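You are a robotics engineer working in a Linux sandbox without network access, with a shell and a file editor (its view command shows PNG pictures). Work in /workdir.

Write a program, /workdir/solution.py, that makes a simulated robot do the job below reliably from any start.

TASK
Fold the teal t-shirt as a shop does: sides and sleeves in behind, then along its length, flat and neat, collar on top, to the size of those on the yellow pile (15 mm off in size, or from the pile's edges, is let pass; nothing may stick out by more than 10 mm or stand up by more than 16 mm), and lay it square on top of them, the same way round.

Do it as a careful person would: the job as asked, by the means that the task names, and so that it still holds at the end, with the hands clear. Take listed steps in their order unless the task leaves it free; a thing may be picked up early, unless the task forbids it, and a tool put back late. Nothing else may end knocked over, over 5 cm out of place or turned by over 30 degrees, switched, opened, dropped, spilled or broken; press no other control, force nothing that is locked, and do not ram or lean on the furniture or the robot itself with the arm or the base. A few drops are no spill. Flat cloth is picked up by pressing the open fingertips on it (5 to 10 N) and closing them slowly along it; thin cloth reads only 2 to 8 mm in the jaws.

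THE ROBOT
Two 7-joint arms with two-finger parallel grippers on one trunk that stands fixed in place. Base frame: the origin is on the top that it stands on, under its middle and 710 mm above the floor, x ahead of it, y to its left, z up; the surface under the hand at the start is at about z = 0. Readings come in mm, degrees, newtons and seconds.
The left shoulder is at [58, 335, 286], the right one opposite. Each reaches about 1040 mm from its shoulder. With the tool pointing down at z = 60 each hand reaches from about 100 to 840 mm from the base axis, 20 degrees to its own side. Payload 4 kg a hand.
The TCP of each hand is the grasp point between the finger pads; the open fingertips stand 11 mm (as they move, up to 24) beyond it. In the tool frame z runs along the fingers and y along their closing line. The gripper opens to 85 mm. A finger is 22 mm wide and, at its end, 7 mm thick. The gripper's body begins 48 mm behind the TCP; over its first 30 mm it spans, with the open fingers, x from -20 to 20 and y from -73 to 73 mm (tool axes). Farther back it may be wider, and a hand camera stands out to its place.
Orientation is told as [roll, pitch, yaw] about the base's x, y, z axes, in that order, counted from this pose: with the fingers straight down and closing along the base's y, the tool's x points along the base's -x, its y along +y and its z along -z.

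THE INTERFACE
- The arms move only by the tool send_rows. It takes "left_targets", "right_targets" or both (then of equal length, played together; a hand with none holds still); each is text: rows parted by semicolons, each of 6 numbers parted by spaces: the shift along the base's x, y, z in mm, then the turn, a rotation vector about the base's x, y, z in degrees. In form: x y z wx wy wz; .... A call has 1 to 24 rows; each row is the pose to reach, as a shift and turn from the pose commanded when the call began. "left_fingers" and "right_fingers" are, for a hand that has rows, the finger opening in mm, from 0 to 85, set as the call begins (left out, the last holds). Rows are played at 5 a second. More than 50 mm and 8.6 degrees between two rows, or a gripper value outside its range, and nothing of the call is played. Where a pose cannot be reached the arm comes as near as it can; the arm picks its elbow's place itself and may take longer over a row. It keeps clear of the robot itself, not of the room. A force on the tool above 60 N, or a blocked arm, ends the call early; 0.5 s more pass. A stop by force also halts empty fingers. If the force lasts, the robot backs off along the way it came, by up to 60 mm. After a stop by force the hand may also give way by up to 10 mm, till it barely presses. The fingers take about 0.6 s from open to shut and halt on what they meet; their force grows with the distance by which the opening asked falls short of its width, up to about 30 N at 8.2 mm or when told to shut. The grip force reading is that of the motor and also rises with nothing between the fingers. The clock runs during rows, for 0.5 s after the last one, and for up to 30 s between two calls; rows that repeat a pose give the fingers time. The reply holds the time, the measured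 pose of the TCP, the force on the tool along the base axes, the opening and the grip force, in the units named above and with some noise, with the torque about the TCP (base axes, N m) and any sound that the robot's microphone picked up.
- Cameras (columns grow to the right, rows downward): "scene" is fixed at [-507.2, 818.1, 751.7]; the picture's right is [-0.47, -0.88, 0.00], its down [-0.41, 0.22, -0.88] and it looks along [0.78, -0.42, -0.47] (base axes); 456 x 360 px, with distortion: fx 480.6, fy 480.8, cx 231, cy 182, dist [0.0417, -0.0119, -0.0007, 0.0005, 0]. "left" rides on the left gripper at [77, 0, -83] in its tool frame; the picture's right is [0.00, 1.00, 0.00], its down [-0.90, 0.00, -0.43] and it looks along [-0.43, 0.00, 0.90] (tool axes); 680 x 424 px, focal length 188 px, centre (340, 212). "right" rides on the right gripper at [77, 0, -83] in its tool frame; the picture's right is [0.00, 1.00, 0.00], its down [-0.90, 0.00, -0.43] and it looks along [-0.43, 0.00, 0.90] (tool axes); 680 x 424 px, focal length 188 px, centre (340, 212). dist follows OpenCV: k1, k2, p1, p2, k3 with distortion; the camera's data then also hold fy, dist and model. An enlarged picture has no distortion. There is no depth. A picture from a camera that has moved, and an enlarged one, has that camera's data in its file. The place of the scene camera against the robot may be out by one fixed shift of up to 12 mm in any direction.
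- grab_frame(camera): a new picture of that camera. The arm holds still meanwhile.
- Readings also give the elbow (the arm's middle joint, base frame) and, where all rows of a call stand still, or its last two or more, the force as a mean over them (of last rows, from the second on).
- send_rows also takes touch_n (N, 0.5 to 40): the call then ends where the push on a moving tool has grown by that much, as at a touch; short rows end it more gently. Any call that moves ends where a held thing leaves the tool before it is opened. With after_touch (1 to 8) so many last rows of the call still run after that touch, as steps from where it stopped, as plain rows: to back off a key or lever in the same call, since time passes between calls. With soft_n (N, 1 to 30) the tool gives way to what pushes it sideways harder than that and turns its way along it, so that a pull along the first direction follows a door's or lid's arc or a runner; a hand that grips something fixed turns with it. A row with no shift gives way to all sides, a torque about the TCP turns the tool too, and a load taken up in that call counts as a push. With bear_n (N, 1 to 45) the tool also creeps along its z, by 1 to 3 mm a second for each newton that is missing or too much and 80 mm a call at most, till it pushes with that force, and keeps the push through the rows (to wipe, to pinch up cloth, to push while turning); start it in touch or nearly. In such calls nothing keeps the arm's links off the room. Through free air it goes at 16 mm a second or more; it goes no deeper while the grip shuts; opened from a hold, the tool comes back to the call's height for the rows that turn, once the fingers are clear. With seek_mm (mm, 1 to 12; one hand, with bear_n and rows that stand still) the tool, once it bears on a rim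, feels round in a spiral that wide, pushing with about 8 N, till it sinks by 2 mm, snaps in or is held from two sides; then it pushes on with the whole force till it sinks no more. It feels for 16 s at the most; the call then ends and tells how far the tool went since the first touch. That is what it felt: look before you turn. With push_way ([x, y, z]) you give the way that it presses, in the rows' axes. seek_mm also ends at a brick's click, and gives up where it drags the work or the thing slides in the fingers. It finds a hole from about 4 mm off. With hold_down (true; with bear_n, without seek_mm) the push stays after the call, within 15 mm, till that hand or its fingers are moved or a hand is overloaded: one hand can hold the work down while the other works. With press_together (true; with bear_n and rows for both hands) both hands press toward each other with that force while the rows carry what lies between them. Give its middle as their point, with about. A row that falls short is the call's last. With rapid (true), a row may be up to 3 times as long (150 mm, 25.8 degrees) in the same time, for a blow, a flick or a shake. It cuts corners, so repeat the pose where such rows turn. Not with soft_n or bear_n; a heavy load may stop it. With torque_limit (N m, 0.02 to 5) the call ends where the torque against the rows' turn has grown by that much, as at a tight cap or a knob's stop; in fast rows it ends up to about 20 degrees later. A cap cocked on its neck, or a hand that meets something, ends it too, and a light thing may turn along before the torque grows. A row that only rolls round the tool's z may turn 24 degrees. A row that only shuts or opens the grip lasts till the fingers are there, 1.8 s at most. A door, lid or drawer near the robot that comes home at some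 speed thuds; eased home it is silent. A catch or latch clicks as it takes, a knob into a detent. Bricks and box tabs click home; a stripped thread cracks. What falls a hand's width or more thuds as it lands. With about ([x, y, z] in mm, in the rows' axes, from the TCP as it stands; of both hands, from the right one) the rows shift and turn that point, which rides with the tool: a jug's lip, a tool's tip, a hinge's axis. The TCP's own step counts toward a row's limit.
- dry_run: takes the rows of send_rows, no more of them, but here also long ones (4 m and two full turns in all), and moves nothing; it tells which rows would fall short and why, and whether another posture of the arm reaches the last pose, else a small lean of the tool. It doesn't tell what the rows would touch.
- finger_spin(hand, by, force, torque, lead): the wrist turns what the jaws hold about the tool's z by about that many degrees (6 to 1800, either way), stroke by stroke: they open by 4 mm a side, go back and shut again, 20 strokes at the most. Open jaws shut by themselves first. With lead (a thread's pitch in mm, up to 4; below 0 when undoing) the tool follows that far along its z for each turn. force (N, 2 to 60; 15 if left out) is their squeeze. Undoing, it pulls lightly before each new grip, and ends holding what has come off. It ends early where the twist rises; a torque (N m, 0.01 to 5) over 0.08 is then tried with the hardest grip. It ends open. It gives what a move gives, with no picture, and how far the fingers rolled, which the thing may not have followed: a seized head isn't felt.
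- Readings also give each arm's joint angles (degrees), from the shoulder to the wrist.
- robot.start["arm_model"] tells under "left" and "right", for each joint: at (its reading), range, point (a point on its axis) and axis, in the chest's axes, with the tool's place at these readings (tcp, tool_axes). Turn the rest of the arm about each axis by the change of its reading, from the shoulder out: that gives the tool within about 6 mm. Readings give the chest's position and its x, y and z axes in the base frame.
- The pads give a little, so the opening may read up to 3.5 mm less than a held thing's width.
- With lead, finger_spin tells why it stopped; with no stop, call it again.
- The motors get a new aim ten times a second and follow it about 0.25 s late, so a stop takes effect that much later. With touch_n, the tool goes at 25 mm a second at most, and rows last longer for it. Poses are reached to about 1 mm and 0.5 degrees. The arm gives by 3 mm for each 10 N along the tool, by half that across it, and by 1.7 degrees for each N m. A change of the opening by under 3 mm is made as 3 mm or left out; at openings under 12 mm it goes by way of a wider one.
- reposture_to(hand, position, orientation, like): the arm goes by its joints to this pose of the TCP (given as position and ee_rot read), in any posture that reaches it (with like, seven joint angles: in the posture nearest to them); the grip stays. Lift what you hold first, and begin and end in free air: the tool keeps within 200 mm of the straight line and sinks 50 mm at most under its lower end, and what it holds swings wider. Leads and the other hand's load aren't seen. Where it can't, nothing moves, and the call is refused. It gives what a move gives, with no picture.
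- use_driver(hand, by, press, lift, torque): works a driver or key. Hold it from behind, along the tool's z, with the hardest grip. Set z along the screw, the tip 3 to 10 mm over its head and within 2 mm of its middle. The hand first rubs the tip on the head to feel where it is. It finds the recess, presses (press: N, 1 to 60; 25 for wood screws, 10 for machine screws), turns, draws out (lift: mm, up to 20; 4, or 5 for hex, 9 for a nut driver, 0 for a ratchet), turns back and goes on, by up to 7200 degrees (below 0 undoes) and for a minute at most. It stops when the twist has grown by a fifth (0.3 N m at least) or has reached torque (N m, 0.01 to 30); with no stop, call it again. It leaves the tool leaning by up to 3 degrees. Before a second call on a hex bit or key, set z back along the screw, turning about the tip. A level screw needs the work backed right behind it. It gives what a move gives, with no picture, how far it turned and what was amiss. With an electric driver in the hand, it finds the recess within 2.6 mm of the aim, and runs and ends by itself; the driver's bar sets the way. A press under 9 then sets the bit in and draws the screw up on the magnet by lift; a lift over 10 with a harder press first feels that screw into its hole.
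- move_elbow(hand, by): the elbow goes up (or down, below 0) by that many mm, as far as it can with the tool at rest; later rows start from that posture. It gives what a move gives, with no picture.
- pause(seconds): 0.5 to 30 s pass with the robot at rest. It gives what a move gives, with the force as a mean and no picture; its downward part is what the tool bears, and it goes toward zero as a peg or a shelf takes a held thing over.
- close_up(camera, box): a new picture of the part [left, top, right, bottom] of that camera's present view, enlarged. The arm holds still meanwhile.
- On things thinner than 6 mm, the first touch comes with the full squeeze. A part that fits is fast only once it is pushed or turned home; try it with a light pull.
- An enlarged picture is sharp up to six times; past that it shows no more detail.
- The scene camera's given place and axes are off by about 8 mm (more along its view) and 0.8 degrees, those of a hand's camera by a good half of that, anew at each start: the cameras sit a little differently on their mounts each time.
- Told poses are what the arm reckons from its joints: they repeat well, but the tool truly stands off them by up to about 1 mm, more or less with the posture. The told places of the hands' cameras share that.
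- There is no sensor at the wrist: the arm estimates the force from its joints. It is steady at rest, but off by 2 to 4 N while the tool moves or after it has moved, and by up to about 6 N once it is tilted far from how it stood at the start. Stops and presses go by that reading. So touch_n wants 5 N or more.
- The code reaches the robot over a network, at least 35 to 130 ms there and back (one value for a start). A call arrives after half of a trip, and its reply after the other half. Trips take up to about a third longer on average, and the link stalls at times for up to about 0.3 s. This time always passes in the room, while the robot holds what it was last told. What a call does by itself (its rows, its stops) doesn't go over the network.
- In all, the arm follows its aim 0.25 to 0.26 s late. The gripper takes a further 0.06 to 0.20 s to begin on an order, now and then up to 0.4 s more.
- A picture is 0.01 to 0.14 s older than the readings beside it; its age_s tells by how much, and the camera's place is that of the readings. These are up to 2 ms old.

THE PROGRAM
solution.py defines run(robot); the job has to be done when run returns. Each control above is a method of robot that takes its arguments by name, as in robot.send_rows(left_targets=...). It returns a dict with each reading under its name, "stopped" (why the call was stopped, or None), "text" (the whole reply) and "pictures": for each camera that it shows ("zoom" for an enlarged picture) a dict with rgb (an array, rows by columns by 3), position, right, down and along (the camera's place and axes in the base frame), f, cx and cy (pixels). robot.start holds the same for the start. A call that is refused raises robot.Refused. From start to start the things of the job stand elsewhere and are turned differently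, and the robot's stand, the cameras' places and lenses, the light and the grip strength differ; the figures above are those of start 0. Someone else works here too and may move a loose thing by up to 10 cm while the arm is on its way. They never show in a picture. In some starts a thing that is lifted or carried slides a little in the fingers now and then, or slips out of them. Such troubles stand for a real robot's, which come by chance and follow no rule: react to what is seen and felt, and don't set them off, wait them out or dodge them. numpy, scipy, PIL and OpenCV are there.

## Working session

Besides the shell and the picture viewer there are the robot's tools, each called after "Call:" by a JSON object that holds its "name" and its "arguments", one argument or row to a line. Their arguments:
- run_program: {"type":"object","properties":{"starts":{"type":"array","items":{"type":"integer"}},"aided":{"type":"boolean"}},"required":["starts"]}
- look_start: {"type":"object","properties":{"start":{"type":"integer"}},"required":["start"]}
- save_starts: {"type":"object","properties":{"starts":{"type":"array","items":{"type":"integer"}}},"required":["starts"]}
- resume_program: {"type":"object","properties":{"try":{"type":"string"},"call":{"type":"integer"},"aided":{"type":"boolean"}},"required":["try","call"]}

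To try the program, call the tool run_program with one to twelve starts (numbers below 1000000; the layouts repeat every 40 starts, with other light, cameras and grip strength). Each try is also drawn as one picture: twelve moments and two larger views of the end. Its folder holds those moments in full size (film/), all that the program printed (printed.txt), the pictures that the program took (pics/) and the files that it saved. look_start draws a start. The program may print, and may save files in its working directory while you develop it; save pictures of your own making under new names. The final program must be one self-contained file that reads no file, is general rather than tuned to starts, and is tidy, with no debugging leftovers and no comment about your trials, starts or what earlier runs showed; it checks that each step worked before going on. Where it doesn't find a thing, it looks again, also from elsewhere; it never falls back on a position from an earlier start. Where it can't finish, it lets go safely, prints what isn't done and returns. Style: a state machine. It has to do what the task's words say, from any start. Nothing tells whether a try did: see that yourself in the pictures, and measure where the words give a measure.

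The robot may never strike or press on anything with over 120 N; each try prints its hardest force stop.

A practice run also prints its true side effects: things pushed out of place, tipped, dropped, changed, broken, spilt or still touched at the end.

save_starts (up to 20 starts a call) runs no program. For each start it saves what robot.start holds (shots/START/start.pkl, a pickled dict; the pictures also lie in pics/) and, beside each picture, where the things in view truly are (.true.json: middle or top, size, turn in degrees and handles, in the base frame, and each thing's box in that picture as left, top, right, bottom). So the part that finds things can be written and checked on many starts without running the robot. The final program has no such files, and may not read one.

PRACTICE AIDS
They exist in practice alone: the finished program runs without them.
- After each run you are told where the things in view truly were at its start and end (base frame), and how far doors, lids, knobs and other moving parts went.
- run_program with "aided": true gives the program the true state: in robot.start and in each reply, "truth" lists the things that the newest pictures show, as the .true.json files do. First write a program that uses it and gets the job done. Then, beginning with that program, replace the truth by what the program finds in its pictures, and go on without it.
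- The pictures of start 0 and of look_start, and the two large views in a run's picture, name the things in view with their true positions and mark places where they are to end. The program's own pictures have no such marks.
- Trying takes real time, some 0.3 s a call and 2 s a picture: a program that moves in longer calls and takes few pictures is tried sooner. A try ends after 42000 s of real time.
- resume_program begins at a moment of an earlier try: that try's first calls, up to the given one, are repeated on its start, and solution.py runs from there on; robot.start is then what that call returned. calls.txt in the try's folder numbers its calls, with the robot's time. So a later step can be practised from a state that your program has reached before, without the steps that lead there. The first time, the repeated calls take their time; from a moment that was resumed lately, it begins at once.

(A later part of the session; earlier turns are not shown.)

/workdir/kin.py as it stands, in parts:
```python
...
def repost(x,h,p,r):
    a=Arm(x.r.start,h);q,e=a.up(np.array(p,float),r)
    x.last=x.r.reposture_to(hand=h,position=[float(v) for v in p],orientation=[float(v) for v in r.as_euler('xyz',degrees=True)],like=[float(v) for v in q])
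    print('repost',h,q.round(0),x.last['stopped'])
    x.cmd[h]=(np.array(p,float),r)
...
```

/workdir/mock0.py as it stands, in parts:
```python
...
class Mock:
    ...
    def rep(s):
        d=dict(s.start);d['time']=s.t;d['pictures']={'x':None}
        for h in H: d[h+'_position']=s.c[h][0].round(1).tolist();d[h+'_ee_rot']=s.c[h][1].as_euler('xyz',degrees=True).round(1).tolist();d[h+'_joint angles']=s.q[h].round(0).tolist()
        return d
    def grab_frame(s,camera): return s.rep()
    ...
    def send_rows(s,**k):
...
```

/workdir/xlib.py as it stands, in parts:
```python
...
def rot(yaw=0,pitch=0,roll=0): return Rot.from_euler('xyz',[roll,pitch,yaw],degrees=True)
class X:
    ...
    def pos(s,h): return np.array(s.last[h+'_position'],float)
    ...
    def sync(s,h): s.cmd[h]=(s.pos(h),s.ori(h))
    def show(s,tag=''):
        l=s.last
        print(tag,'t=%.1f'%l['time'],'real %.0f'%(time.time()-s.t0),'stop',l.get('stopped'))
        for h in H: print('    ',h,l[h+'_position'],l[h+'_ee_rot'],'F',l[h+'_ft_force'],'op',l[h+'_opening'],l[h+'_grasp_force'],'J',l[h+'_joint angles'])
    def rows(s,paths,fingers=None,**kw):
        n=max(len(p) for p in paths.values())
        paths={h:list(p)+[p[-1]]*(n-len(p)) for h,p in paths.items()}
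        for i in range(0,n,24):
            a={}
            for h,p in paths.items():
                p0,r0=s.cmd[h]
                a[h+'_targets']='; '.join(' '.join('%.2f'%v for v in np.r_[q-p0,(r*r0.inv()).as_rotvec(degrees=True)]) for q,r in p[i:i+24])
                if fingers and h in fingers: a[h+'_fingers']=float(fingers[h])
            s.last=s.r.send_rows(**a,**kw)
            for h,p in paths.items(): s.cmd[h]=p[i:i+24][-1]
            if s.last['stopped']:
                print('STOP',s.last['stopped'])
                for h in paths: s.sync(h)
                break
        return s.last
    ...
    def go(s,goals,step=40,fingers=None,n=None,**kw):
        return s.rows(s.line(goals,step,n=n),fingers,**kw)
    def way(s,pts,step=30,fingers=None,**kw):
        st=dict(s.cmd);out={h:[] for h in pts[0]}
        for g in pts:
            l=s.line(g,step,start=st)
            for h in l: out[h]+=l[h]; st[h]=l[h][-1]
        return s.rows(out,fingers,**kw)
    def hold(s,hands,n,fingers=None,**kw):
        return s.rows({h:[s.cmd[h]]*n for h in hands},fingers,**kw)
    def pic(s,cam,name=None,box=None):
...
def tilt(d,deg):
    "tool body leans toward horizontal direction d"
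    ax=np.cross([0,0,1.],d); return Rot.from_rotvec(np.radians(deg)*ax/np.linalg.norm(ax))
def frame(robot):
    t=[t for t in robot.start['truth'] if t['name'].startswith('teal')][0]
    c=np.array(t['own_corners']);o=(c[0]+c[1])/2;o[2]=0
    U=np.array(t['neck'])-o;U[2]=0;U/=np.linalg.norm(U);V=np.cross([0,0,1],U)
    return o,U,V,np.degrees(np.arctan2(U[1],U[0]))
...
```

View /workdir/tmp/m.png

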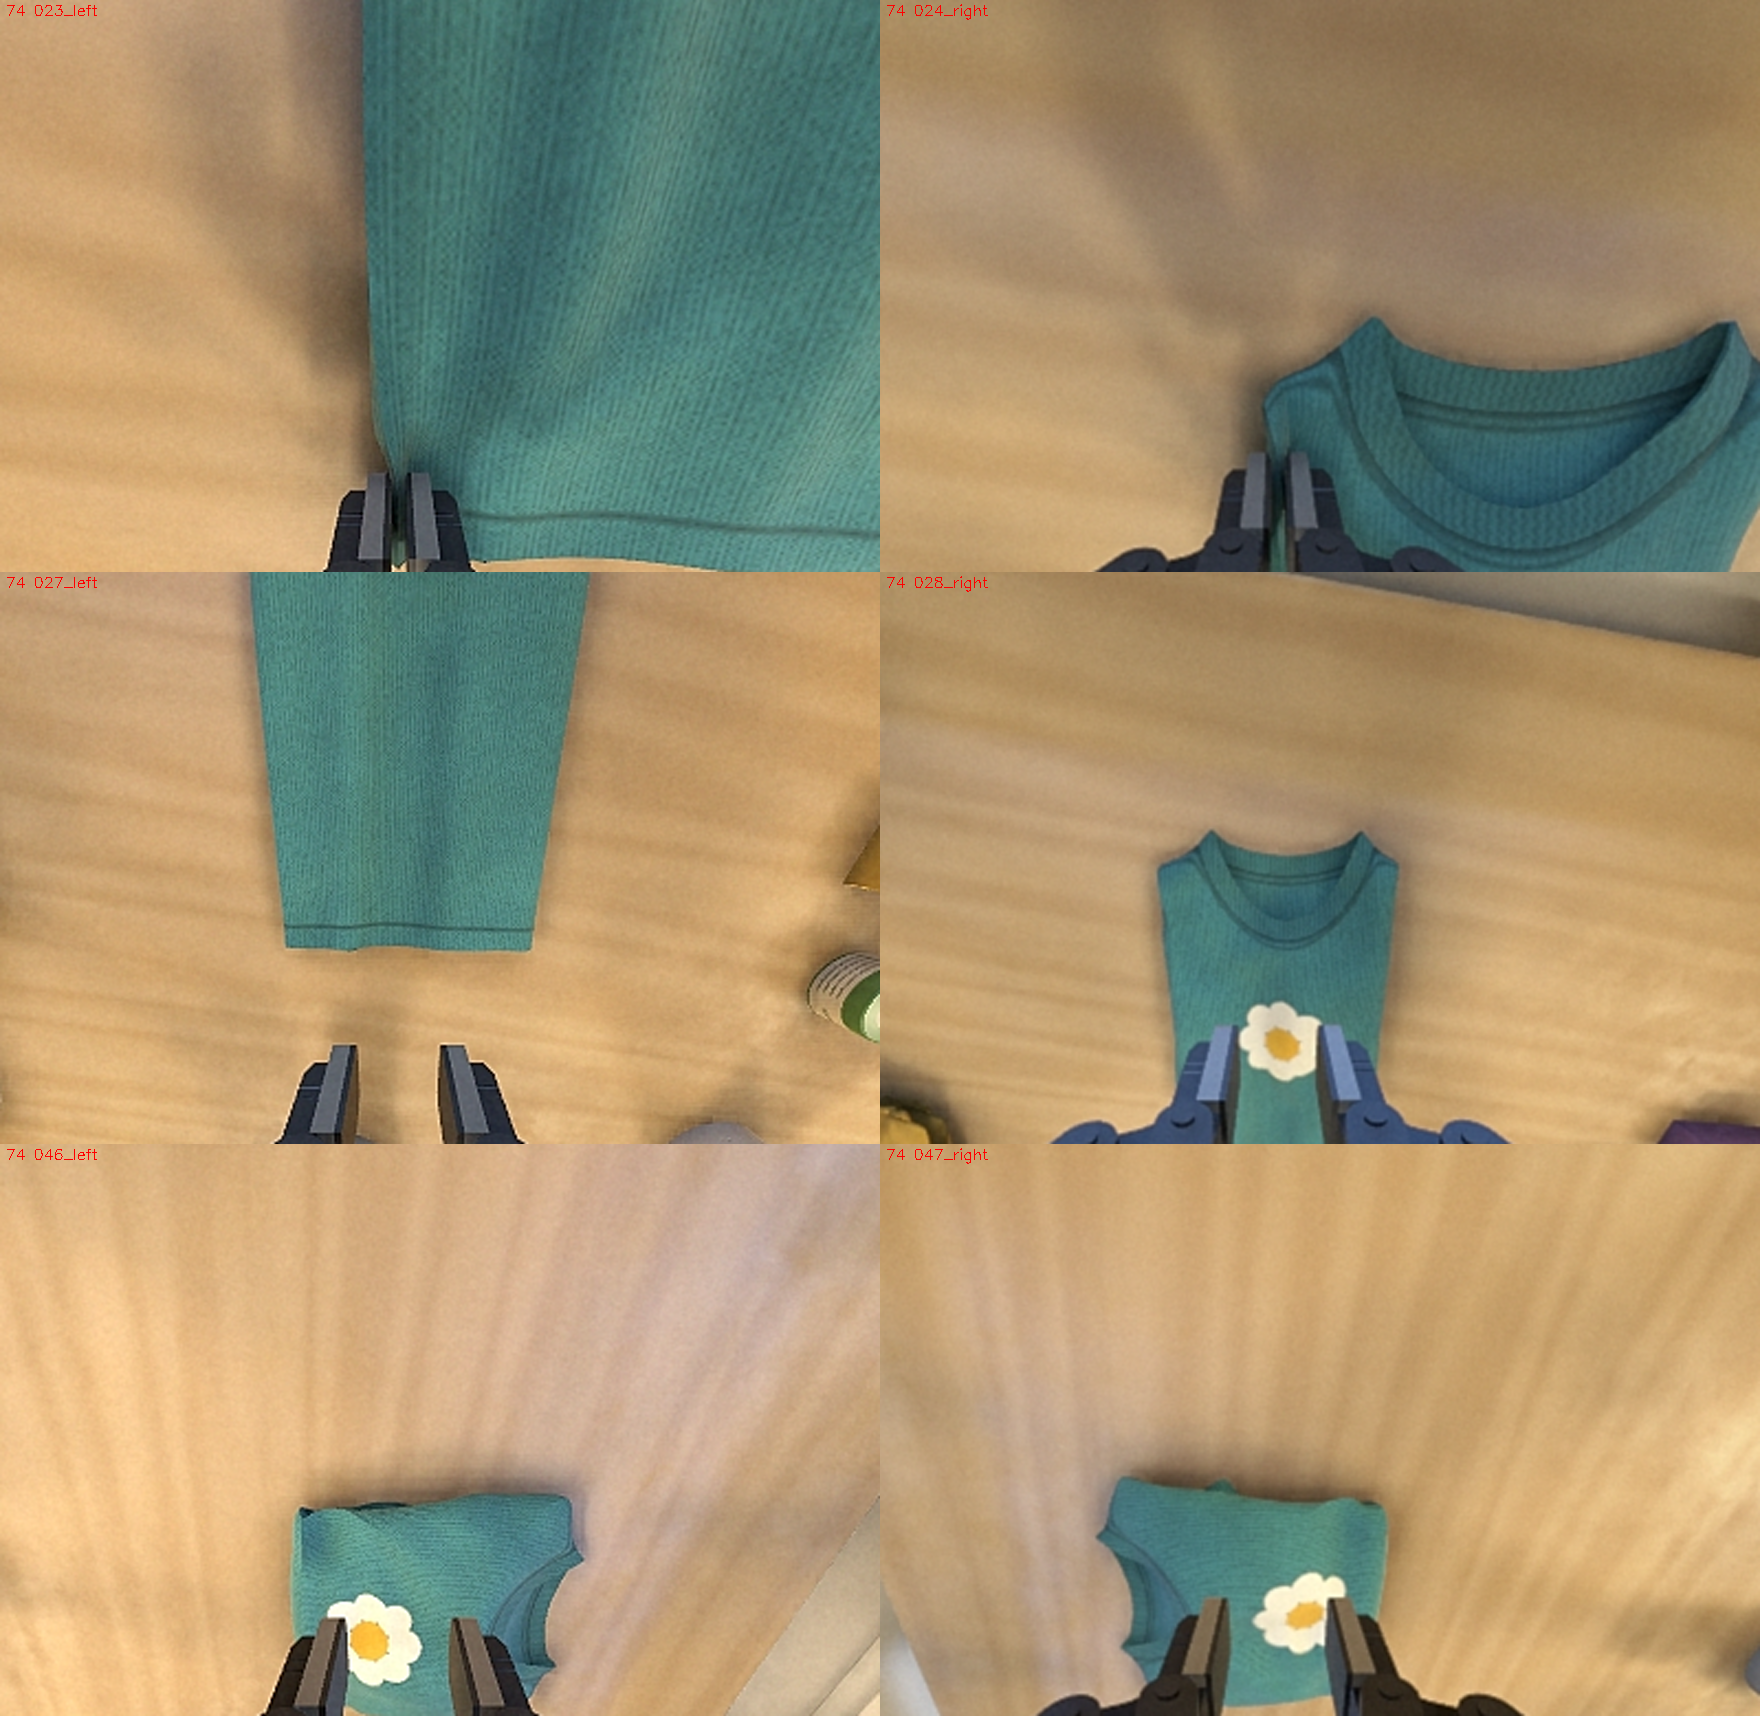

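```bash
cd /workdir && cat > tr.py <<'E'
import sys,ast,numpy as np,glob
for a in sys.argv[1:]:
    d=glob.glob('runs/*'+a)[-1];tag='';print(d)
    for l in open(d+'/printed.txt'):
        if l.startswith('('): print(l.strip())
        if ' t=' in l and not l.startswith(' '): tag=l.split(' t=')[0]
        if l.startswith('   T {'):
            t=ast.literal_eval(l[5:]);n=np.array(t['neck']);c=np.array(t['centre']);U=(n-c)*[1,1,0];U/=np.linalg.norm(U);V=np.cross([0,0,1],U)
            f=lambda p:'(%4.0f %4.0f %2.0f)'%((p-n)@U,(p-n)@V,p[2])
            if tag in('off','end'): print('%-5s top %3.0f cz %3.0f ang %4.0f'%(tag,t['top_z'],c[2],np.degrees(np.arctan2(U[1],U[0]))),' out',*[f(np.array(p)) for p in t['corners']],' own',*[f(np.array(p)) for p in t['own_corners']])
E
python3 tr.py 008_start34 008_start74 008_start114 008_start234 008_start154 008_start194
```

```text
runs/008_start34
(88, 0, 'slow', 30, 20, 'crease')
off   top  19 cz   4 ang    0  out (-364 -136 12) (   1  -83  8) (-100  214  2) (-396   99  2)  own (-396   99  2) (-372  -86  2) ( -89   21  2) (-100  214  2)
off   top  27 cz   8 ang    6  out (-377  -86 12) (  -8  -74  9) ( -11   85  8) (-379   77 14)  own (-381   28  2) (-379  -36  2) ( -85   47  1) ( -85  -26  5)
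off   top  32 cz  11 ang   14  out (-191  -61 10) ( -40 -127  6) (  -2   94 20) (-175  102 12)  own ( -14   42 11) ( -75 -123  2) ( -30  -32  4) ( -53  -19 14)
end   top  92 cz  58 ang  179  out ( -26   98 58) (-193   70 50) (-137  -76 58) (  25  -42 60)  own ( -14   40 49) (   2  -48 43) (  19  -30 43) ( -47  -22 61)
runs/008_start74
(65, 50, 'slow', 40, 50, 'crease')
off   top  20 cz   5 ang   -4  out (-358 -138 12) (  23  -45  5) (-114  203  3) (-400   72  2)  own (-400   72  2) (-375  -64  2) (-106   53  2) (-114  203  3)
off   top  26 cz   8 ang    6  out (-375  -82 11) (  -2  -71 10) (  -9   83  6) (-376   83 15)  own (-380   36  2) (-378  -18  2) (-106  -54 16) ( -87  -28  9)
off   top  41 cz  18 ang    5  out (-173  -78 12) ( -10  -92  5) (  -9   94 14) (-170   87 16)  own ( -14   59  9) ( -38  -55 13) ( -84  -62 33) ( -47  -15 25)
end   top  80 cz  57 ang -167  out ( -18   98 58) (-146   79 47) (-173  -71 50) ( -16  -92 55)  own (  16   43 40) (  -1  -15 57) ( -87  -69 62) ( -44  -11 65)
runs/008_start114
(78, 25, 'fast', 30, 50, 'collar')
off   top  19 cz   5 ang   -1  out (-362 -134 12) (   4  -79  4) (-105  210  2) (-397   89  3)  own (-397   89  3) (-372  -70  2) ( -84    2  1) (-105  210  2)
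off   top  23 cz   8 ang    7  out (-376  -87 11) (  -6  -82  3) ( -10   82  9) (-377   80 13)  own (-380   35  2) (-378  -22  1) ( -80   10  1) ( -74  -39  5)
off   top  43 cz  13 ang    4  out (-180  -81 11) ( -23 -133  9) ( -38  123 31) (-185   85 12)  own ( -48  108  3) ( -56  -80  2) ( -10  -42  1) ( -31   44  5)
end   top  79 cz  27 ang  122  out (-240  110 10) (-244 -124 15) (  36  -13 33) (  34   12 34)  own (-244 -124 15) (-240  110 10) (-169  -24 23) (-130   16 36)
runs/008_start234
(88, 10, 'slow', 36, 50, 'collar')
off   top  20 cz   5 ang   -1  out (-365 -137 10) (  -5  -86 14) (-105  217  3) (-399   99  3)  own (-399   99  3) (-369  -87  1) ( -64  -75  1) (-105  217  3)
off   top  28 cz   8 ang    8  out (-380  -80 12) ( -16  -85 16) (  -8   83 11) (-375   94 14)  own (-377   46  2) (-376  -38  2) ( -73  -69  1) ( -76  -23 11)
off   top  34 cz  13 ang   12  out (-185  -83 12) ( -16 -100 16) (  -9   95 17) (-175   93 20)  own ( -16   59  7) ( -25  -68 10) ( -55  -54 11) ( -43  -10 11)
end   top 110 cz  50 ang   24  out (-182  -97  3) (  31   19 49) ( -77   96 56) (-233  -50 11)  own ( -73  -89  9) (-193  -97  8) (-127  -17 47) (-136   15 48)
runs/008_start154
(78, 25, 'slow', 40, 20, 'crease')
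runs/008_start194
(65, 50, 'fast', 36, 80, 'collar')
```

```bash
cd /workdir && cat mock0.py; diff mock0.py tmp/mock0.py; head -c 1500 tmp/sol_fake.py | head -5; grep -n "def teal" -A12 tmp/sol_fake.py; cat runs/008_start74/calls.txt | cut -c1-130 | head -30
```

```text
import sys,pickle,json,os
exec(open('solution.py').read())
class Mock:
    class Refused(Exception):pass
    def __init__(s,n):
        s.start=pickle.load(open(f'shots/{n%40}/start.pkl','rb'))
        s.start['truth']=sum([json.load(open(f'shots/{n%40}/pics/000_{c}.true.json'))['things'] for c in ('left','right','scene')],[])
        s.a={h:Arm(s.start,h) for h in H};s.q={h:np.array(s.start[h+'_joint angles']) for h in H};s.t=0
        s.c={h:(np.array(s.start[h+'_position']),rot()) for h in H}
    def rep(s):
        d=dict(s.start);d['time']=s.t;d['pictures']={'x':None}
        for h in H: d[h+'_position']=s.c[h][0].round(1).tolist();d[h+'_ee_rot']=s.c[h][1].as_euler('xyz',degrees=True).round(1).tolist();d[h+'_joint angles']=s.q[h].round(0).tolist()
        return d
    def grab_frame(s,camera): return s.rep()
    def reposture_to(s,hand,position,orientation,like):
        s.q[hand]=np.array(like);s.c[hand]=(np.array(position),Rot.from_euler('xyz',orientation,degrees=True));return s.rep()
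    def send_rows(s,**k):
        rows={h:np.array([r.split() for r in k[h+'_targets'].split(';')],float) for h in H if h+'_targets' in k}
        c0=dict(s.c);g=1e9;ym=-1e9;j6=99;err=0;j4=0;j7=0
        for i in range(len(list(rows.values())[0])):
            for h in rows:
                r=rows[h][i];new=(c0[h][0]+r[:3],Rot.from_rotvec(r[3:],degrees=True)*c0[h][1])
                assert np.linalg.norm(new[0]-s.c[h][0])<=50 and np.degrees((new[1]*s.c[h][1].inv()).magnitude())<8.6
                s.c[h]=new;s.q[h]=follow(s.a[h],s.q[h],*new,3);j6=min(j6,s.q[h][5]);j4=max(j4,s.q[h][3]);j7=max(j7,abs(s.q[h][6]));err=max(err,np.linalg.norm(s.a[h].fk(s.q[h])[0]-new[0]))
            B=[balls(s.a[h],s.q[h]) for h in H];g=min(g,gap(*B));ym=max(ym,(B[0][:,1]+B[0][:,3]).max());s.t+=.2
        s.t+=.5;print('      rows %d gap %.0f ymax %.0f j6 %.0f j4 %.0f j7 %.0f err %.0f'%(i+1,g,ym,j6,j4,j7,err))
        return s.rep()
n=int(sys.argv[1]);os.makedirs(f'tmp/x_start{n}',exist_ok=True);m=Mock(n);os.chdir(f'tmp/x_start{n}');run(m)
2c2
< exec(open('solution.py').read())
---
> exec(open('tmp/sol_fake.py').read())
import time, pickle
import numpy as np, cv2
from scipy.spatial.transform import Rotation as Rot
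H=('left','right')
def rot(yaw=0,pitch=0,roll=0): return Rot.from_euler('xyz',[roll,pitch,yaw],degrees=True)
133:def teal(x,cams=('left',)):
134-    return FAKE(x)
135-    out=None
136-    for c in cams:
137-        r=x.r.grab_frame(camera=c)
138-        for t in r['truth']:
139-            if t['name'].startswith('teal'): out=t
140-    print('   T',{k:out[k] for k in ('centre','corners','top_z','own_corners','neck')} if out else None)
141-    return out
142-def pinch(x,hands,mode):
143-    x.rows({h:[(x.cmd[h][0]-[0,0,1.5*k],x.cmd[h][1]) for k in (1,2,2)] for h in hands},bear_n=7); x.show('bear')
144-    for h in hands: x.cmd[h]=(x.pos(h),x.cmd[h][1])
145-    if mode=='fast': x.hold(hands,1,fingers={h:0 for h in hands})
1 8.8 s reposture_to
2 20.4 s reposture_to
3 22.4 s send_rows
4 23.6 s send_rows
5 24.8 s send_rows
6 29.8 s send_rows
7 29.9 s grab_frame
8 30.1 s grab_frame
9 32.0 s send_rows
10 33.6 s send_rows
11 33.7 s grab_frame
12 33.9 s grab_frame
13 35.5 s send_rows
14 36.7 s send_rows
15 42.4 s send_rows
16 47.5 s send_rows
17 47.6 s grab_frame
18 47.7 s grab_frame
19 49.6 s send_rows
20 51.2 s send_rows
21 51.3 s grab_frame
22 51.4 s grab_frame
23 52.7 s send_rows
24 56.3 s send_rows
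25 57.5 s send_rows
26 63.2 s send_rows
27 63.3 s grab_frame
28 63.4 s grab_frame
29 66.2 s send_rows
30 66.3 s grab_frame
```

```bash
cd /workdir && python3 - <<'E'
s=open('xlib.py').read()
s=s.replace("for i in range(0,n,24):","for i in range(0,n,16):").replace("p[i:i+24]","p[i:i+16]")
s=s.replace("""            s.last=s.r.send_rows(**a,**kw)
""","""            try: s.last=s.r.send_rows(**a,**kw)
            except s.r.Refused as e:
                print('REFUSED',e)
                if 'broke' not in str(e): raise
                s.last=s.r.pause(seconds=.5)
                for h in paths: s.sync(h)
                j=i+int(np.argmin([sum(np.linalg.norm(p[k][0]-s.pos(h)) for h,p in paths.items()) for k in range(i,min(n,i+16))]))
                return s.rows({h:p[j:] for h,p in paths.items()},fingers,**kw)
""")
s=s.replace("""        for h in H: print('    ',h,l[h+'_position'],l[h+'_ee_rot'],'F',l[h+'_ft_force'],'op',l[h+'_opening'],l[h+'_grasp_force'],'J',l[h+'_joint angles'])""","""        for h in H: print('    ',h,l[h+'_position'],l[h+'_ee_rot'],'F',l[h+'_ft_force'],'op',l[h+'_opening'],l[h+'_grasp_force'],'J',l[h+'_joint angles'])""")
s+='''
import builtins
_log=open('log.txt','w') if 'start' in __import__('os').getcwd() else None
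def print(*a):
    builtins.print(*a,file=_log,flush=True)
def D(a): return np.array([np.cos(np.radians(a)),np.sin(np.radians(a)),0])
def ang(v): return np.degrees(np.arctan2(v[1],v[0]))
def flat(p): return np.array([p[0],p[1],0.])
class F:
    def __init__(s,o,a): s.o=flat(o);s.a=a;s.U=D(a);s.V=D(a+90)
    def __call__(s,u,v,z=0): return s.o+u*s.U+v*s.V+z*Z
    def near(s,o,a,d=60):
        ok=np.linalg.norm(flat(o)-s.o)<d and abs((a-s.a+180)%360-180)<20
        print('   frame expected',s.o.round(),round(s.a),'seen',flat(o).round(),round(a,1),ok)
        return F(o,s.a+(a-s.a+180)%360-180) if ok else s
def teal(x,cams=('left',)):
    out=None
    for c in cams:
        r=x.r.grab_frame(camera=c)
        for t in r['truth']:
            if t['name'].startswith('teal'): out=t
    print('   T',{k:out[k] for k in ('centre','corners','top_z','own_corners','neck')} if out else None)
    return out
def bear(x,hands,n=7):
    x.rows({h:[(x.cmd[h][0]-[0,0,1.5*k],x.cmd[h][1]) for k in (1,2,2)] for h in hands},bear_n=n); x.show('bear')
    for h in hands: x.cmd[h]=(x.pos(h),x.cmd[h][1])
def pinch(x,hands,n=7):
    bear(x,hands,n)
    x.hold(hands,1,fingers={h:0 for h in hands},bear_n=n); x.show('shut')
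    for h in hands: x.cmd[h]=(x.pos(h),x.cmd[h][1])
def strip_frame(f,t):
    if not t: return f
    c=np.array(t['corners']);n=flat(t['neck']);c=c[np.argsort(c@f.U)];hm=flat(c[0]+c[1])/2
    return f.near(hm,ang(n-hm))
def packet_frame(f,t):
    if not t: return f
    c=np.array(t['corners']);n=flat(t['neck']);c=c[np.argsort(c@f.U)];hm=flat(c[0]+c[1])/2
    return f.near(hm,ang(n-hm))
'''
open('xlib.py','w').write(s)
E
cat > e5.py <<'E'
import os
BASE={'left':np.array([58,335,0.]),'right':np.array([58,-335,0.])}
def sides_under(x,f,v1,v2):
    us={'left':22,'right':345};R={'left':rot(f.a+180),'right':rot(f.a-180)}
    for s,vv in ((-1,v1),(1,v2)):
        vp=dict(zip(H,vv))
        G=lambda d,h_:{h:(f(us[h],s*(vp[h]+d),24+h_),R[h]) for h in H}
        x.way([G(0,46),G(0,5)],step=45,fingers={h:30 for h in H}); pinch(x,H)
        if s<0: e=30;pts=[(-15,25),(-110,160),(-190,200),(-175,165),(-80,50),(e-12,8),(e,5)]
        else: e=34-13;pts=[(-12,25),(-12,80),(-40,135),(-85,168),(-135,165),(-135,135),(-55,50),(e-12,8),(e,5)]
        x.way([G(*p) for p in pts],step=30); x.show('down')
        x.hold(H,1,fingers={h:24 for h in H})
        x.way([G(e,36),G(e-70,176)],step=45); x.show('off')
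        t=teal(x,H)
        if s<0:
            c=np.array(t['own_corners']);a=ang(c[3]-c[0])-ang([302,80])
            f=F(f(0,-45),f.a).near(flat(c[0])-150.5*D(a+90),a)
    return strip_frame(F(f(0,25),f.a),t)
def sides_over(x,f,w):
    us={'left':22,'right':345};vp=dict(zip(H,w));g=F(np.array([450,30,0])-205*D(-30),-30)
    G=lambda f,v,h_:{h:(f(us[h],v+vp[h]-96 if f is g else v-vp[h]+96,24+h_),rot(f.a+180)) for h in H}
    x.way([G(f,-96,46),G(f,-96,5)],step=45,fingers={h:30 for h in H}); pinch(x,H)
    x.way([G(f,-90,30),G(f,-60,170),G(f,-100,310),G(g,-260,365)],step=32); x.show('up'); teal(x,('scene',))
    x.way([G(g,-245,335),G(g,20,55),G(g,76,10),G(g,88,7)],step=32); x.show('down')
    x.hold(H,1,fingers={h:24 for h in H})
    x.way([G(g,88,36),G(g,-30,190)],step=45); x.show('off'); t=teal(x,H)
    c=np.array(t['own_corners']);a=ang(c[3]-c[0])-ang([302,-80])
    f=g.near(flat(c[0])+150.5*D(a+90),a)
    tip=flat(c[3]) if np.linalg.norm(flat(c[3])-f(302,-231))<40 else f(302,-231)
    ut,vt=(tip-f.o)@f.U,-(tip-f.o)@f.V
    u0={'left':18,'right':ut-16};v0={'left':136,'right':vt-24};v1={'left':2*(w[0]-6)-121+9,'right':2*(w[1]-6)-194+9}
    R=rot(f.a+180)
    x.way([{h:(f(u0[h],-v0[h],z),R) for h in H} for z in (70,29)],step=45,fingers={h:30 for h in H}); pinch(x,H)
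    pts=[]
    for th in (15,45,75,105,135,160,180):
        d={}
        for h in H:
            a0=v0[h]-8;m=(a0+v1[h])/2;r=(a0-v1[h])/2
            d[h]=(f(u0[h]+(286-u0[h])*th/180*(h=='right'),-(m+r*np.cos(np.radians(th))),24+(r*.95)*np.sin(np.radians(th))+(9 if h=='left' else 12)),R)
        pts.append(d)
    x.way(pts,step=30); x.show('down')
    x.hold(H,1,fingers={h:24 for h in H})
    x.way([{h:(x.cmd[h][0]+30*Z,R) for h in H},{h:(f(us[h]-20,0,215),R) for h in H}],step=45); x.show('off')
    return strip_frame(f,teal(x,H))
def abreast(x,f,u,v,tl=6):
    S={'left':1,'right':-1}
    G=lambda u,h_,k=0,ro=0:{h:(f(u,S[h]*(v+k),24+h_),(tilt(-f.U,ro) if ro else rot())*tilt(S[h]*f.V,tl)*rot(f.a+180+90*S[h])) for h in H}
    x.go({'left':(f(60,120,200),None),'right':(f(330,-120,200),None)},step=45)
    return G
def press(x,f,G):
    for u in (48,140):
        x.way([G(u,50),G(u,12)],step=45,fingers={h:85 for h in H}); bear(x,H,12); x.way([G(u,50)],step=45)
    x.way([G(90,170,20)],step=45); x.show('off'); return teal(x,H)
def length_under(x,f,op,low):
    G=abreast(x,f,186,76)
    x.way([G(186,106,30),G(186,46),G(186,9)],step=45,fingers={h:op for h in H}); pinch(x,H)
    if low: e=50;x.way([G(196,26),G(270,150),G(290,185)],step=30);x.show('up');teal(x,H);x.way([G(275,160),G(e+70,50),G(e+10,12),G(e,9)],step=30)
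    else: e=170;x.way([G(196,26),G(390,200)],step=30);x.show('up');teal(x,H);x.way([G(385,175),G(e+85,60),G(e+10,12),G(e,9)],step=30)
    x.show('down');x.hold(H,1,fingers={h:30 for h in H})
    x.way([G(e,41),G(e+80,170,20)],step=45); x.show('off')
    return packet_frame(F(f(e-10,0),f.a),teal(x,H)),lambda u,h,k=0:G(e-10+u,h,k)
def collar_over(x,f,mode):
    u0,v0=(335,58) if mode=='deep' else (369,70)
    G=abreast(x,f,u0,v0,9 if mode!='deep' else 12)
    x.way([G(u0,106,30),G(u0,46),G(u0,9)],step=45,fingers={h:34 for h in H}); pinch(x,H)
    e=180-(u0-17-196);m=(u0-12+e)/2;r=(u0-12-e)/2
    if mode in('arc','fast','deep'): pts=[(m+r*np.cos(t),14+(r-8)*np.sin(t),0,20*t/np.pi) for t in np.radians([12,35,60,90,120,145,165,180])]
    elif mode=='tent': pts=[(m+r*np.cos(t),14+(r-8)*np.sin(t),0,0) for t in np.radians([12,35,60,85])]+[(150,140,0,10),(e+20,30,0,20),(e,14,0,20)]
    else: hh=65 if mode=='low' else 105;pts=[(u0-20,25),(u0-20-hh*.6,hh),(e+hh*.6+10,hh,0,20),(e+8,22,0,20),(e,14,0,20)]
    if mode=='fast': x.way([G(*p) for p in pts[1::2]]+[G(*pts[-1])],step=149,rapid=True)
    else: x.way([G(*p) for p in pts],step=32)
    x.show('down');teal(x,H);x.hold(H,1,fingers={h:26 for h in H})
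    x.way([G(e-15,45,0,20),G(90,170,20)],step=45); x.show('off')
    return packet_frame(F(f(180,0),f.a+180),teal(x,H)),lambda u,h,k=0:G(180-u,h,k)
def hem_over(x,f):
    G=abreast(x,f,12,70,9)
    x.way([G(12,106,30),G(12,46),G(12,9)],step=45,fingers={h:34 for h in H}); pinch(x,H)
    e=340;m=(24+e)/2;r=(e-24)/2
    x.way([G(m-r*np.cos(t),14+(r-8)*np.sin(t),0,-15*t/np.pi) for t in np.radians([12,35,60,90,120,145,165,180])],step=32)
    x.hold(H,1,fingers={h:26 for h in H})
    x.way([G(e+15,45,0,-15),G(280,170,20)],step=45); x.show('off');teal(x,H)
    x.way([G(190,50),G(190,9)],step=45,fingers={h:40 for h in H}); pinch(x,H)
    x.way([G(195,30),G(260,180),G(200,225),G(215,190),G(350,55),G(410,12),G(420,9)],step=32)
    x.hold(H,1,fingers={h:30 for h in H})
    x.way([G(420,41),G(330,170,20)],step=45); x.show('off')
    return packet_frame(F(f(430,0),f.a+180),teal(x,H)),lambda u,h,k=0:G(430-u,h,k)
def pose(p,h_,heading):
    p=flat(p);d=p-BASE['left'];r=np.linalg.norm(d)
    R=rot(heading+90)
    if r<255: R=tilt(d,np.degrees(np.arcsin((255-r)/309)))*R
    return {'left':(p+(24+h_)*Z,R)}
def take_crease(x,f):
    hd=f.a+180
    x.way([pose(f(10,0),150,hd),pose(f(10,0),46,hd),pose(f(10,0),7,hd)],step=45,fingers={'left':40});pinch(x,['left']);teal(x)
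def climb(x,pf):
    hd=pf.a+180
    x.way([pose(pf(u,0),h,hd) for u,h in((250,80),(170,88))],step=22);x.show('edge');teal(x,H)
    x.way([pose(pf(u,0),h,hd) for u,h in((90,58),(25,54),(10,52))],step=22);x.show('down');teal(x,H)
    x.hold(['left'],1,fingers={'left':30})
    x.way([pose(pf(15,0),90,hd),pose(pf(110,10),220,hd)],step=40);x.show('end');teal(x,H)
    x.pic('left','endz',[220,60,460,240])
def tow(x,f,pf):
    take_crease(x,f)
    a=f(5,0);b=pf(320,0);c=[a,a-f.U*260,b+pf.U*300,b];tail=f(115,0);pts=[]
    for t in np.linspace(0,1,19)[1:]:
        p=(1-t)**3*c[0]+3*t*(1-t)**2*c[1]+3*t*t*(1-t)*c[2]+t**3*c[3]
        d=p-tail;d/=np.linalg.norm(d);tail=p-110*d;pts.append(pose(p,14,ang(d)))
    x.way(pts,step=35);x.show('towed');teal(x,H)
def slide(x,f,g,v):
    hd=f.a+180;A=['left']
    x.way([pose(f(90,v),h,hd) for h in (150,46,8)],step=45,fingers={'left':85});bear(x,A,6)
    z=x.cmd['left'][0][2]-24
    x.way([pose(g(90,v),z,g.a+180)],step=25,bear_n=6);x.show('slid');x.sync('left')
    x.way([pose(g(90,v),40,g.a+180),pose(g(90,0),200,g.a+180)],step=45);x.show('off')
    return packet_frame(g,teal(x,H))
def fly(x,f,pf,take=True):
    hd=f.a+180
    if take: take_crease(x,f)
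    x.way([pose(f(20,0),35,hd),pose(f(150,0),235,hd)],step=30);x.show('up');teal(x,H)
    mid=pf.a+180+((hd-pf.a-180+270)%360-270)/2
    x.way([pose((f(150,0)+pf(430,0))/2,240,mid),pose(pf(430,0),235,pf.a+180)],step=30);x.show('over');teal(x,H)
    x.way([pose(pf(415,0),200,pf.a+180),pose(pf(290,0),80,pf.a+180)],step=28)
def run(robot):
    var=int(os.getcwd().split('start')[-1])//40%12
    x=X(robot);o,U,V,a=frame(robot);f=F(o,a)
    pf=F(np.array([274,348,0])-99.5*D(9),9)
    for h in ('right','left'): repost(x,h,f(22 if h=='left' else 345,60 if h=='left' else -100,200),rot(a+180))
    cfg=[('U',(73,73),(96,96),40,0,'slide',1),('U',(60,76),(84,98),40,0,'fly',0),('U',(50,78),(74,100),50,0,'slide',1),('U',(60,76),(84,98),40,1,'slide',0),('U',(60,76),(84,98),60,2,'direct',0),
         ('F',(96,96),'arc','tow',0),('F',(90,98),'low','tow',1),('F',(90,98),'tent','tow',1),('F',(90,98),'fast','tow',0),('F',(84,98),'hem','fly',0),('F',(90,98),'deep','fly',1),('F',(84,98),'mid','tow',0)][var]
    print(cfg)
    how=cfg[-2]
    if cfg[0]=='U':
        f=sides_under(x,f,cfg[1],cfg[2])
        if how!='direct': f,G=length_under(x,f,cfg[3],cfg[4])
    else:
        f=sides_over(x,f,cfg[1])
        f,G=hem_over(x,f) if cfg[2]=='hem' else collar_over(x,f,cfg[2])
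    if cfg[-1]: f=packet_frame(f,press(x,f,G))
    x.go({'right':(np.array([400,-330,330]),rot(a+90))},step=45)
    x.go({'right':(np.array([400,-330,330]),tilt(D(-90),25)*rot(a+90))},step=45)
    if cfg[0]=='F': x.way([{'left':(x.cmd['left'][0],rot(f.a+270+k))} for k in (90,)],step=45)
    if how=='direct':
        x.way([pose(f(186,0),h,f.a+180) for h in (150,46,5)],step=45,fingers={'left':60});pinch(x,['left'])
        fly(x,F(f(186,0),f.a),pf,False)
    elif how=='fly': fly(x,f,pf)
    elif how=='tow': tow(x,f,pf)
    else:
        g=slide(x,f,F(pf(300,0),pf.a),40);take_crease(x,g)
    climb(x,pf)
E
cat xlib.py kin.py e5.py > solution.py
for k in 0 1 2 3 4 5 6 7 8 9 10 11; do n=$((34+40*k)); python3 mock0.py $n 2>&1 | tail -3; echo "== $n"; grep "rows\| t=" tmp/x_start$n/log.txt 2>/dev/null| tail -1;  done
```

```text
  File "<string>", line 277, in climb
  File "<string>", line 64, in pic
AttributeError: 'Mock' object has no attribute 'close_up'
== 34
  File "<string>", line 277, in climb
  File "<string>", line 64, in pic
AttributeError: 'Mock' object has no attribute 'close_up'
== 74
  File "<string>", line 277, in climb
  File "<string>", line 64, in pic
AttributeError: 'Mock' object has no attribute 'close_up'
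== 114
  File "<string>", line 277, in climb
  File "<string>", line 64, in pic
AttributeError: 'Mock' object has no attribute 'close_up'
== 154
  File "<string>", line 277, in climb
  File "<string>", line 64, in pic
AttributeError: 'Mock' object has no attribute 'close_up'
== 194
  File "<string>", line 277, in climb
  File "<string>", line 64, in pic
AttributeError: 'Mock' object has no attribute 'close_up'
== 234
  File "<string>", line 277, in climb
  File "<string>", line 64, in pic
AttributeError: 'Mock' object has no attribute 'close_up'
== 274
  File "<string>", line 277, in climb
  File "<string>", line 64, in pic
AttributeError: 'Mock' object has no attribute 'close_up'
== 314
    assert np.linalg.norm(new[0]-s.c[h][0])<=50 and np.degrees((new[1]*s.c[h][1].inv()).magnitude())<8.6
           ^^^^^^^^^^^^^^^^^^^^^^^^^^^^^^^^^^^^^^^^^^^^^^^^^^^^^^^^^^^^^^^^^^^^^^^^^^^^^^^^^^^^^^^^^^^^^
AssertionError
== 354
  File "<string>", line 277, in climb
  File "<string>", line 64, in pic
AttributeError: 'Mock' object has no attribute 'close_up'
== 394
  File "<string>", line 277, in climb
  File "<string>", line 64, in pic
AttributeError: 'Mock' object has no attribute 'close_up'
== 434
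  File "<string>", line 277, in climb
  File "<string>", line 64, in pic
AttributeError: 'Mock' object has no attribute 'close_up'
== 474
```

```bash
cd /workdir && python3 - <<'E'
s=open('mock0.py').read()
s=s.replace("    def grab_frame(s,camera): return s.rep()","    def grab_frame(s,camera): return s.rep()\n    def close_up(s,**k): return s.rep()")
s=s.replace("<=50 and","<=(150 if k.get('rapid') else 50) and")
s=s.replace("print('      rows %d","print('      '+('BAD ' if g<10 or j6<8 or j4>143 or j7>168 or err>2 else '')+'t %.0f '%s.t+'rows %d")
open('mock0.py','w').write(s)
E
for k in 0 1 2 3 4 5 6 7 8 9 10 11; do n=$((34+40*k)); echo "== $k"; python3 mock0.py $n 2>&1 | grep "BAD\|Error\|^end" ;  done
```

```text
== 0
end t=65.3 real 1 stop None
== 1
end t=56.6 real 1 stop None
== 2
end t=65.1 real 1 stop None
== 3
end t=58.0 real 1 stop None
== 4
end t=45.4 real 0 stop None
== 5
      BAD t 7 rows 16 gap -14 ymax 389 j6 42 j4 96 j7 75 err 0
      BAD t 35 rows 16 gap 46 ymax 404 j6 21 j4 136 j7 179 err 0
      BAD t 36 rows 4 gap 43 ymax 532 j6 -35 j4 149 j7 185 err 3
      BAD t 37 rows 1 gap 46 ymax 532 j6 -35 j4 149 j7 185 err 0
      BAD t 38 rows 5 gap 46 ymax 529 j6 -26 j4 150 j7 186 err 73
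end t=66.2 real 1 stop None
== 6
      BAD t 7 rows 16 gap -8 ymax 389 j6 41 j4 97 j7 74 err 0
      BAD t 34 rows 14 gap 46 ymax 494 j6 -27 j4 150 j7 172 err 0
      BAD t 35 rows 1 gap 46 ymax 494 j6 -27 j4 150 j7 172 err 0
      BAD t 37 rows 5 gap 46 ymax 490 j6 -18 j4 151 j7 174 err 0
end t=71.8 real 1 stop None
== 7
      BAD t 7 rows 16 gap -8 ymax 389 j6 41 j4 97 j7 74 err 0
      BAD t 35 rows 16 gap 46 ymax 416 j6 -0 j4 139 j7 179 err 0
      BAD t 36 rows 2 gap 46 ymax 523 j6 -33 j4 149 j7 185 err 0
      BAD t 36 rows 1 gap 46 ymax 523 j6 -33 j4 149 j7 185 err 0
      BAD t 38 rows 5 gap 46 ymax 518 j6 -23 j4 150 j7 186 err 7
end t=73.1 real 1 stop None
== 8
      BAD t 7 rows 16 gap -8 ymax 389 j6 41 j4 97 j7 74 err 0
      BAD t 33 rows 7 gap 46 ymax 669 j6 -10 j4 151 j7 184 err 199
      BAD t 34 rows 1 gap 46 ymax 406 j6 -22 j4 150 j7 184 err 0
      BAD t 35 rows 5 gap 46 ymax 497 j6 -14 j4 151 j7 185 err 0
end t=63.1 real 1 stop None
== 9
      BAD t 7 rows 16 gap -2 ymax 389 j6 41 j4 98 j7 74 err 0
      BAD t 29 rows 15 gap 46 ymax 405 j6 18 j4 134 j7 169 err 0
end t=78.4 real 1 stop None
== 10
      BAD t 7 rows 16 gap -8 ymax 389 j6 41 j4 97 j7 74 err 0
      BAD t 35 rows 16 gap 33 ymax 461 j6 -7 j4 140 j7 171 err 0
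      BAD t 36 rows 2 gap 33 ymax 520 j6 -27 j4 143 j7 173 err 0
      BAD t 36 rows 1 gap 33 ymax 520 j6 -27 j4 143 j7 173 err 0
      BAD t 38 rows 5 gap 33 ymax 512 j6 -19 j4 144 j7 175 err 6
end t=74.8 real 1 stop None
== 11
      BAD t 7 rows 16 gap -2 ymax 389 j6 41 j4 98 j7 74 err 0
      BAD t 35 rows 16 gap 46 ymax 515 j6 -31 j4 149 j7 179 err 0
      BAD t 35 rows 1 gap 46 ymax 515 j6 -31 j4 149 j7 179 err 0
      BAD t 37 rows 5 gap 46 ymax 510 j6 -22 j4 150 j7 180 err 2
end t=64.9 real 1 stop None
```

```bash
cd /workdir && sed -i 's/g=F(np.array(\[450,30,0\])-205\*D(-30),-30)/g=F(np.array([GX,GY,0])-205*D(GA),GA)/; s/G(f,-60,170),G(f,-100,310),G(g,-260,365)/G(f,-40,170),G(g,-90,300),G(g,-250,365)/' e5.py && for p in "500,20,-20" "510,10,-15" "520,0,-20" "500,40,-12" "520,30,-10"; do (echo "GX,GY,GA=$p"; cat xlib.py kin.py e5.py) > solution.py; echo "== $p"; python3 mock0.py 274 2>&1 | grep "BAD\|Error\|^end"; done
```

```text
== 500,20,-20
      BAD t 34 rows 14 gap 46 ymax 407 j6 -24 j4 145 j7 148 err 0
      BAD t 34 rows 1 gap 46 ymax 407 j6 -24 j4 145 j7 148 err 0
      BAD t 36 rows 5 gap 46 ymax 407 j6 -17 j4 146 j7 150 err 0
end t=70.4 real 1 stop None
== 510,10,-15
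      BAD t 8 rows 2 gap -3 ymax 389 j6 98 j4 50 j7 54 err 0
      BAD t 12 rows 16 gap -8 ymax 401 j6 26 j4 122 j7 54 err 0
      BAD t 34 rows 14 gap 46 ymax 406 j6 -23 j4 144 j7 137 err 0
      BAD t 35 rows 1 gap 46 ymax 406 j6 -23 j4 144 j7 137 err 0
      BAD t 36 rows 5 gap 46 ymax 406 j6 -16 j4 145 j7 138 err 0
end t=70.4 real 1 stop None
== 520,0,-20
      BAD t 12 rows 16 gap 4 ymax 402 j6 28 j4 119 j7 50 err 0
      BAD t 34 rows 14 gap 46 ymax 406 j6 -18 j4 140 j7 143 err 0
      BAD t 35 rows 1 gap 46 ymax 406 j6 -18 j4 140 j7 143 err 0
      BAD t 36 rows 5 gap 46 ymax 406 j6 -12 j4 142 j7 145 err 0
end t=70.8 real 1 stop None
== 500,40,-12
      BAD t 8 rows 1 gap 1 ymax 389 j6 99 j4 47 j7 57 err 0
      BAD t 12 rows 16 gap -1 ymax 401 j6 23 j4 126 j7 57 err 0
      BAD t 15 rows 6 gap 80 ymax 403 j6 24 j4 128 j7 49 err 12
      BAD t 34 rows 14 gap 46 ymax 406 j6 -29 j4 148 j7 129 err 0
      BAD t 34 rows 1 gap 46 ymax 406 j6 -29 j4 148 j7 129 err 0
      BAD t 36 rows 5 gap 46 ymax 406 j6 -21 j4 149 j7 127 err 0
end t=70.2 real 1 stop None
== 520,30,-10
      BAD t 7 rows 16 gap 0 ymax 395 j6 41 j4 99 j7 74 err 0
      BAD t 8 rows 1 gap -13 ymax 389 j6 99 j4 37 j7 56 err 0
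      BAD t 12 rows 16 gap -11 ymax 401 j6 26 j4 122 j7 56 err 0
      BAD t 12 rows 2 gap 115 ymax 402 j6 21 j4 125 j7 46 err 37
      BAD t 13 rows 1 gap 112 ymax 402 j6 21 j4 125 j7 44 err 14
      BAD t 15 rows 6 gap 69 ymax 402 j6 26 j4 124 j7 43 err 24
      BAD t 34 rows 14 gap 46 ymax 406 j6 -24 j4 144 j7 131 err 0
      BAD t 34 rows 1 gap 46 ymax 406 j6 -24 j4 144 j7 131 err 0
      BAD t 36 rows 5 gap 46 ymax 405 j6 -17 j4 146 j7 132 err 0
end t=70.2 real 1 stop None
```

```bash
cd /workdir && sed -i 's/np.array(\[GX,GY,0\])-205\*D(GA),GA/np.array([500,20,0])-205*D(-20),-20/; s/(tilt(-f.U,ro) if ro else rot())/(tilt(-f.U,min(ro,0)) if ro<0 else rot())/' e5.py && cat xlib.py kin.py e5.py > solution.py; for k in 5 6 7 8 9 10 11; do n=$((34+40*k)); echo "== $k"; python3 mock0.py $n 2>&1 | grep "BAD\|Error\|^end" ;  done
```

```text
== 5
end t=64.8 real 0 stop None
== 6
end t=70.4 real 0 stop None
== 7
end t=71.7 real 1 stop None
== 8
end t=61.7 real 1 stop None
== 9
      BAD t 38 rows 5 gap 52 ymax 406 j6 60 j4 86 j7 116 err 20
      BAD t 47 rows 1 gap 46 ymax 405 j6 57 j4 65 j7 107 err 3
      BAD t 49 rows 5 gap 47 ymax 406 j6 60 j4 77 j7 113 err 6
      BAD t 59 rows 16 gap 267 ymax 406 j6 88 j4 46 j7 86 err 230
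      BAD t 60 rows 3 gap 293 ymax 405 j6 99 j4 0 j7 78 err 262
      BAD t 60 rows 1 gap 299 ymax 402 j6 88 j4 11 j7 81 err 18
      BAD t 63 rows 10 gap 242 ymax 403 j6 85 j4 48 j7 85 err 24
end t=78.0 real 1 stop None
== 10
end t=74.0 real 1 stop None
== 11
end t=63.5 real 1 stop None
```

```bash
cd /workdir && python3 - <<'E'
s=open('e5.py').read()
s=s.replace("G(195,30),G(260,180),G(200,225),G(215,190),G(350,55),G(410,12),G(420,9)","G(190,30),G(150,190),G(70,225),G(85,190),G(220,55),G(270,12),G(280,9)")
s=s.replace("G(420,41),G(330,170,20)","G(280,41),G(190,170,20)").replace("F(f(430,0),f.a+180),teal(x,H)),lambda u,h,k=0:G(430-u,h,k)","F(f(290,0),f.a+180),teal(x,H)),lambda u,h,k=0:G(290-u,h,k)")
s=s.replace("G(e+15,45,0,-15),G(280,170,20)","G(e+15,45,0,-15),G(240,170,20)")
open('e5.py','w').write(s)
E
cat xlib.py kin.py e5.py > solution.py; python3 mock0.py 394 2>&1 | grep "BAD\|Error\|^end"; sed -i "s#open(d+'/printed.txt')#open(d+'/log.txt')#" tr.py
```

```text
      BAD t 38 rows 5 gap 52 ymax 406 j6 57 j4 92 j7 121 err 20
      BAD t 73 rows 6 gap 494 ymax 482 j6 99 j4 0 j7 171 err 0
end t=77.6 real 1 stop None
```

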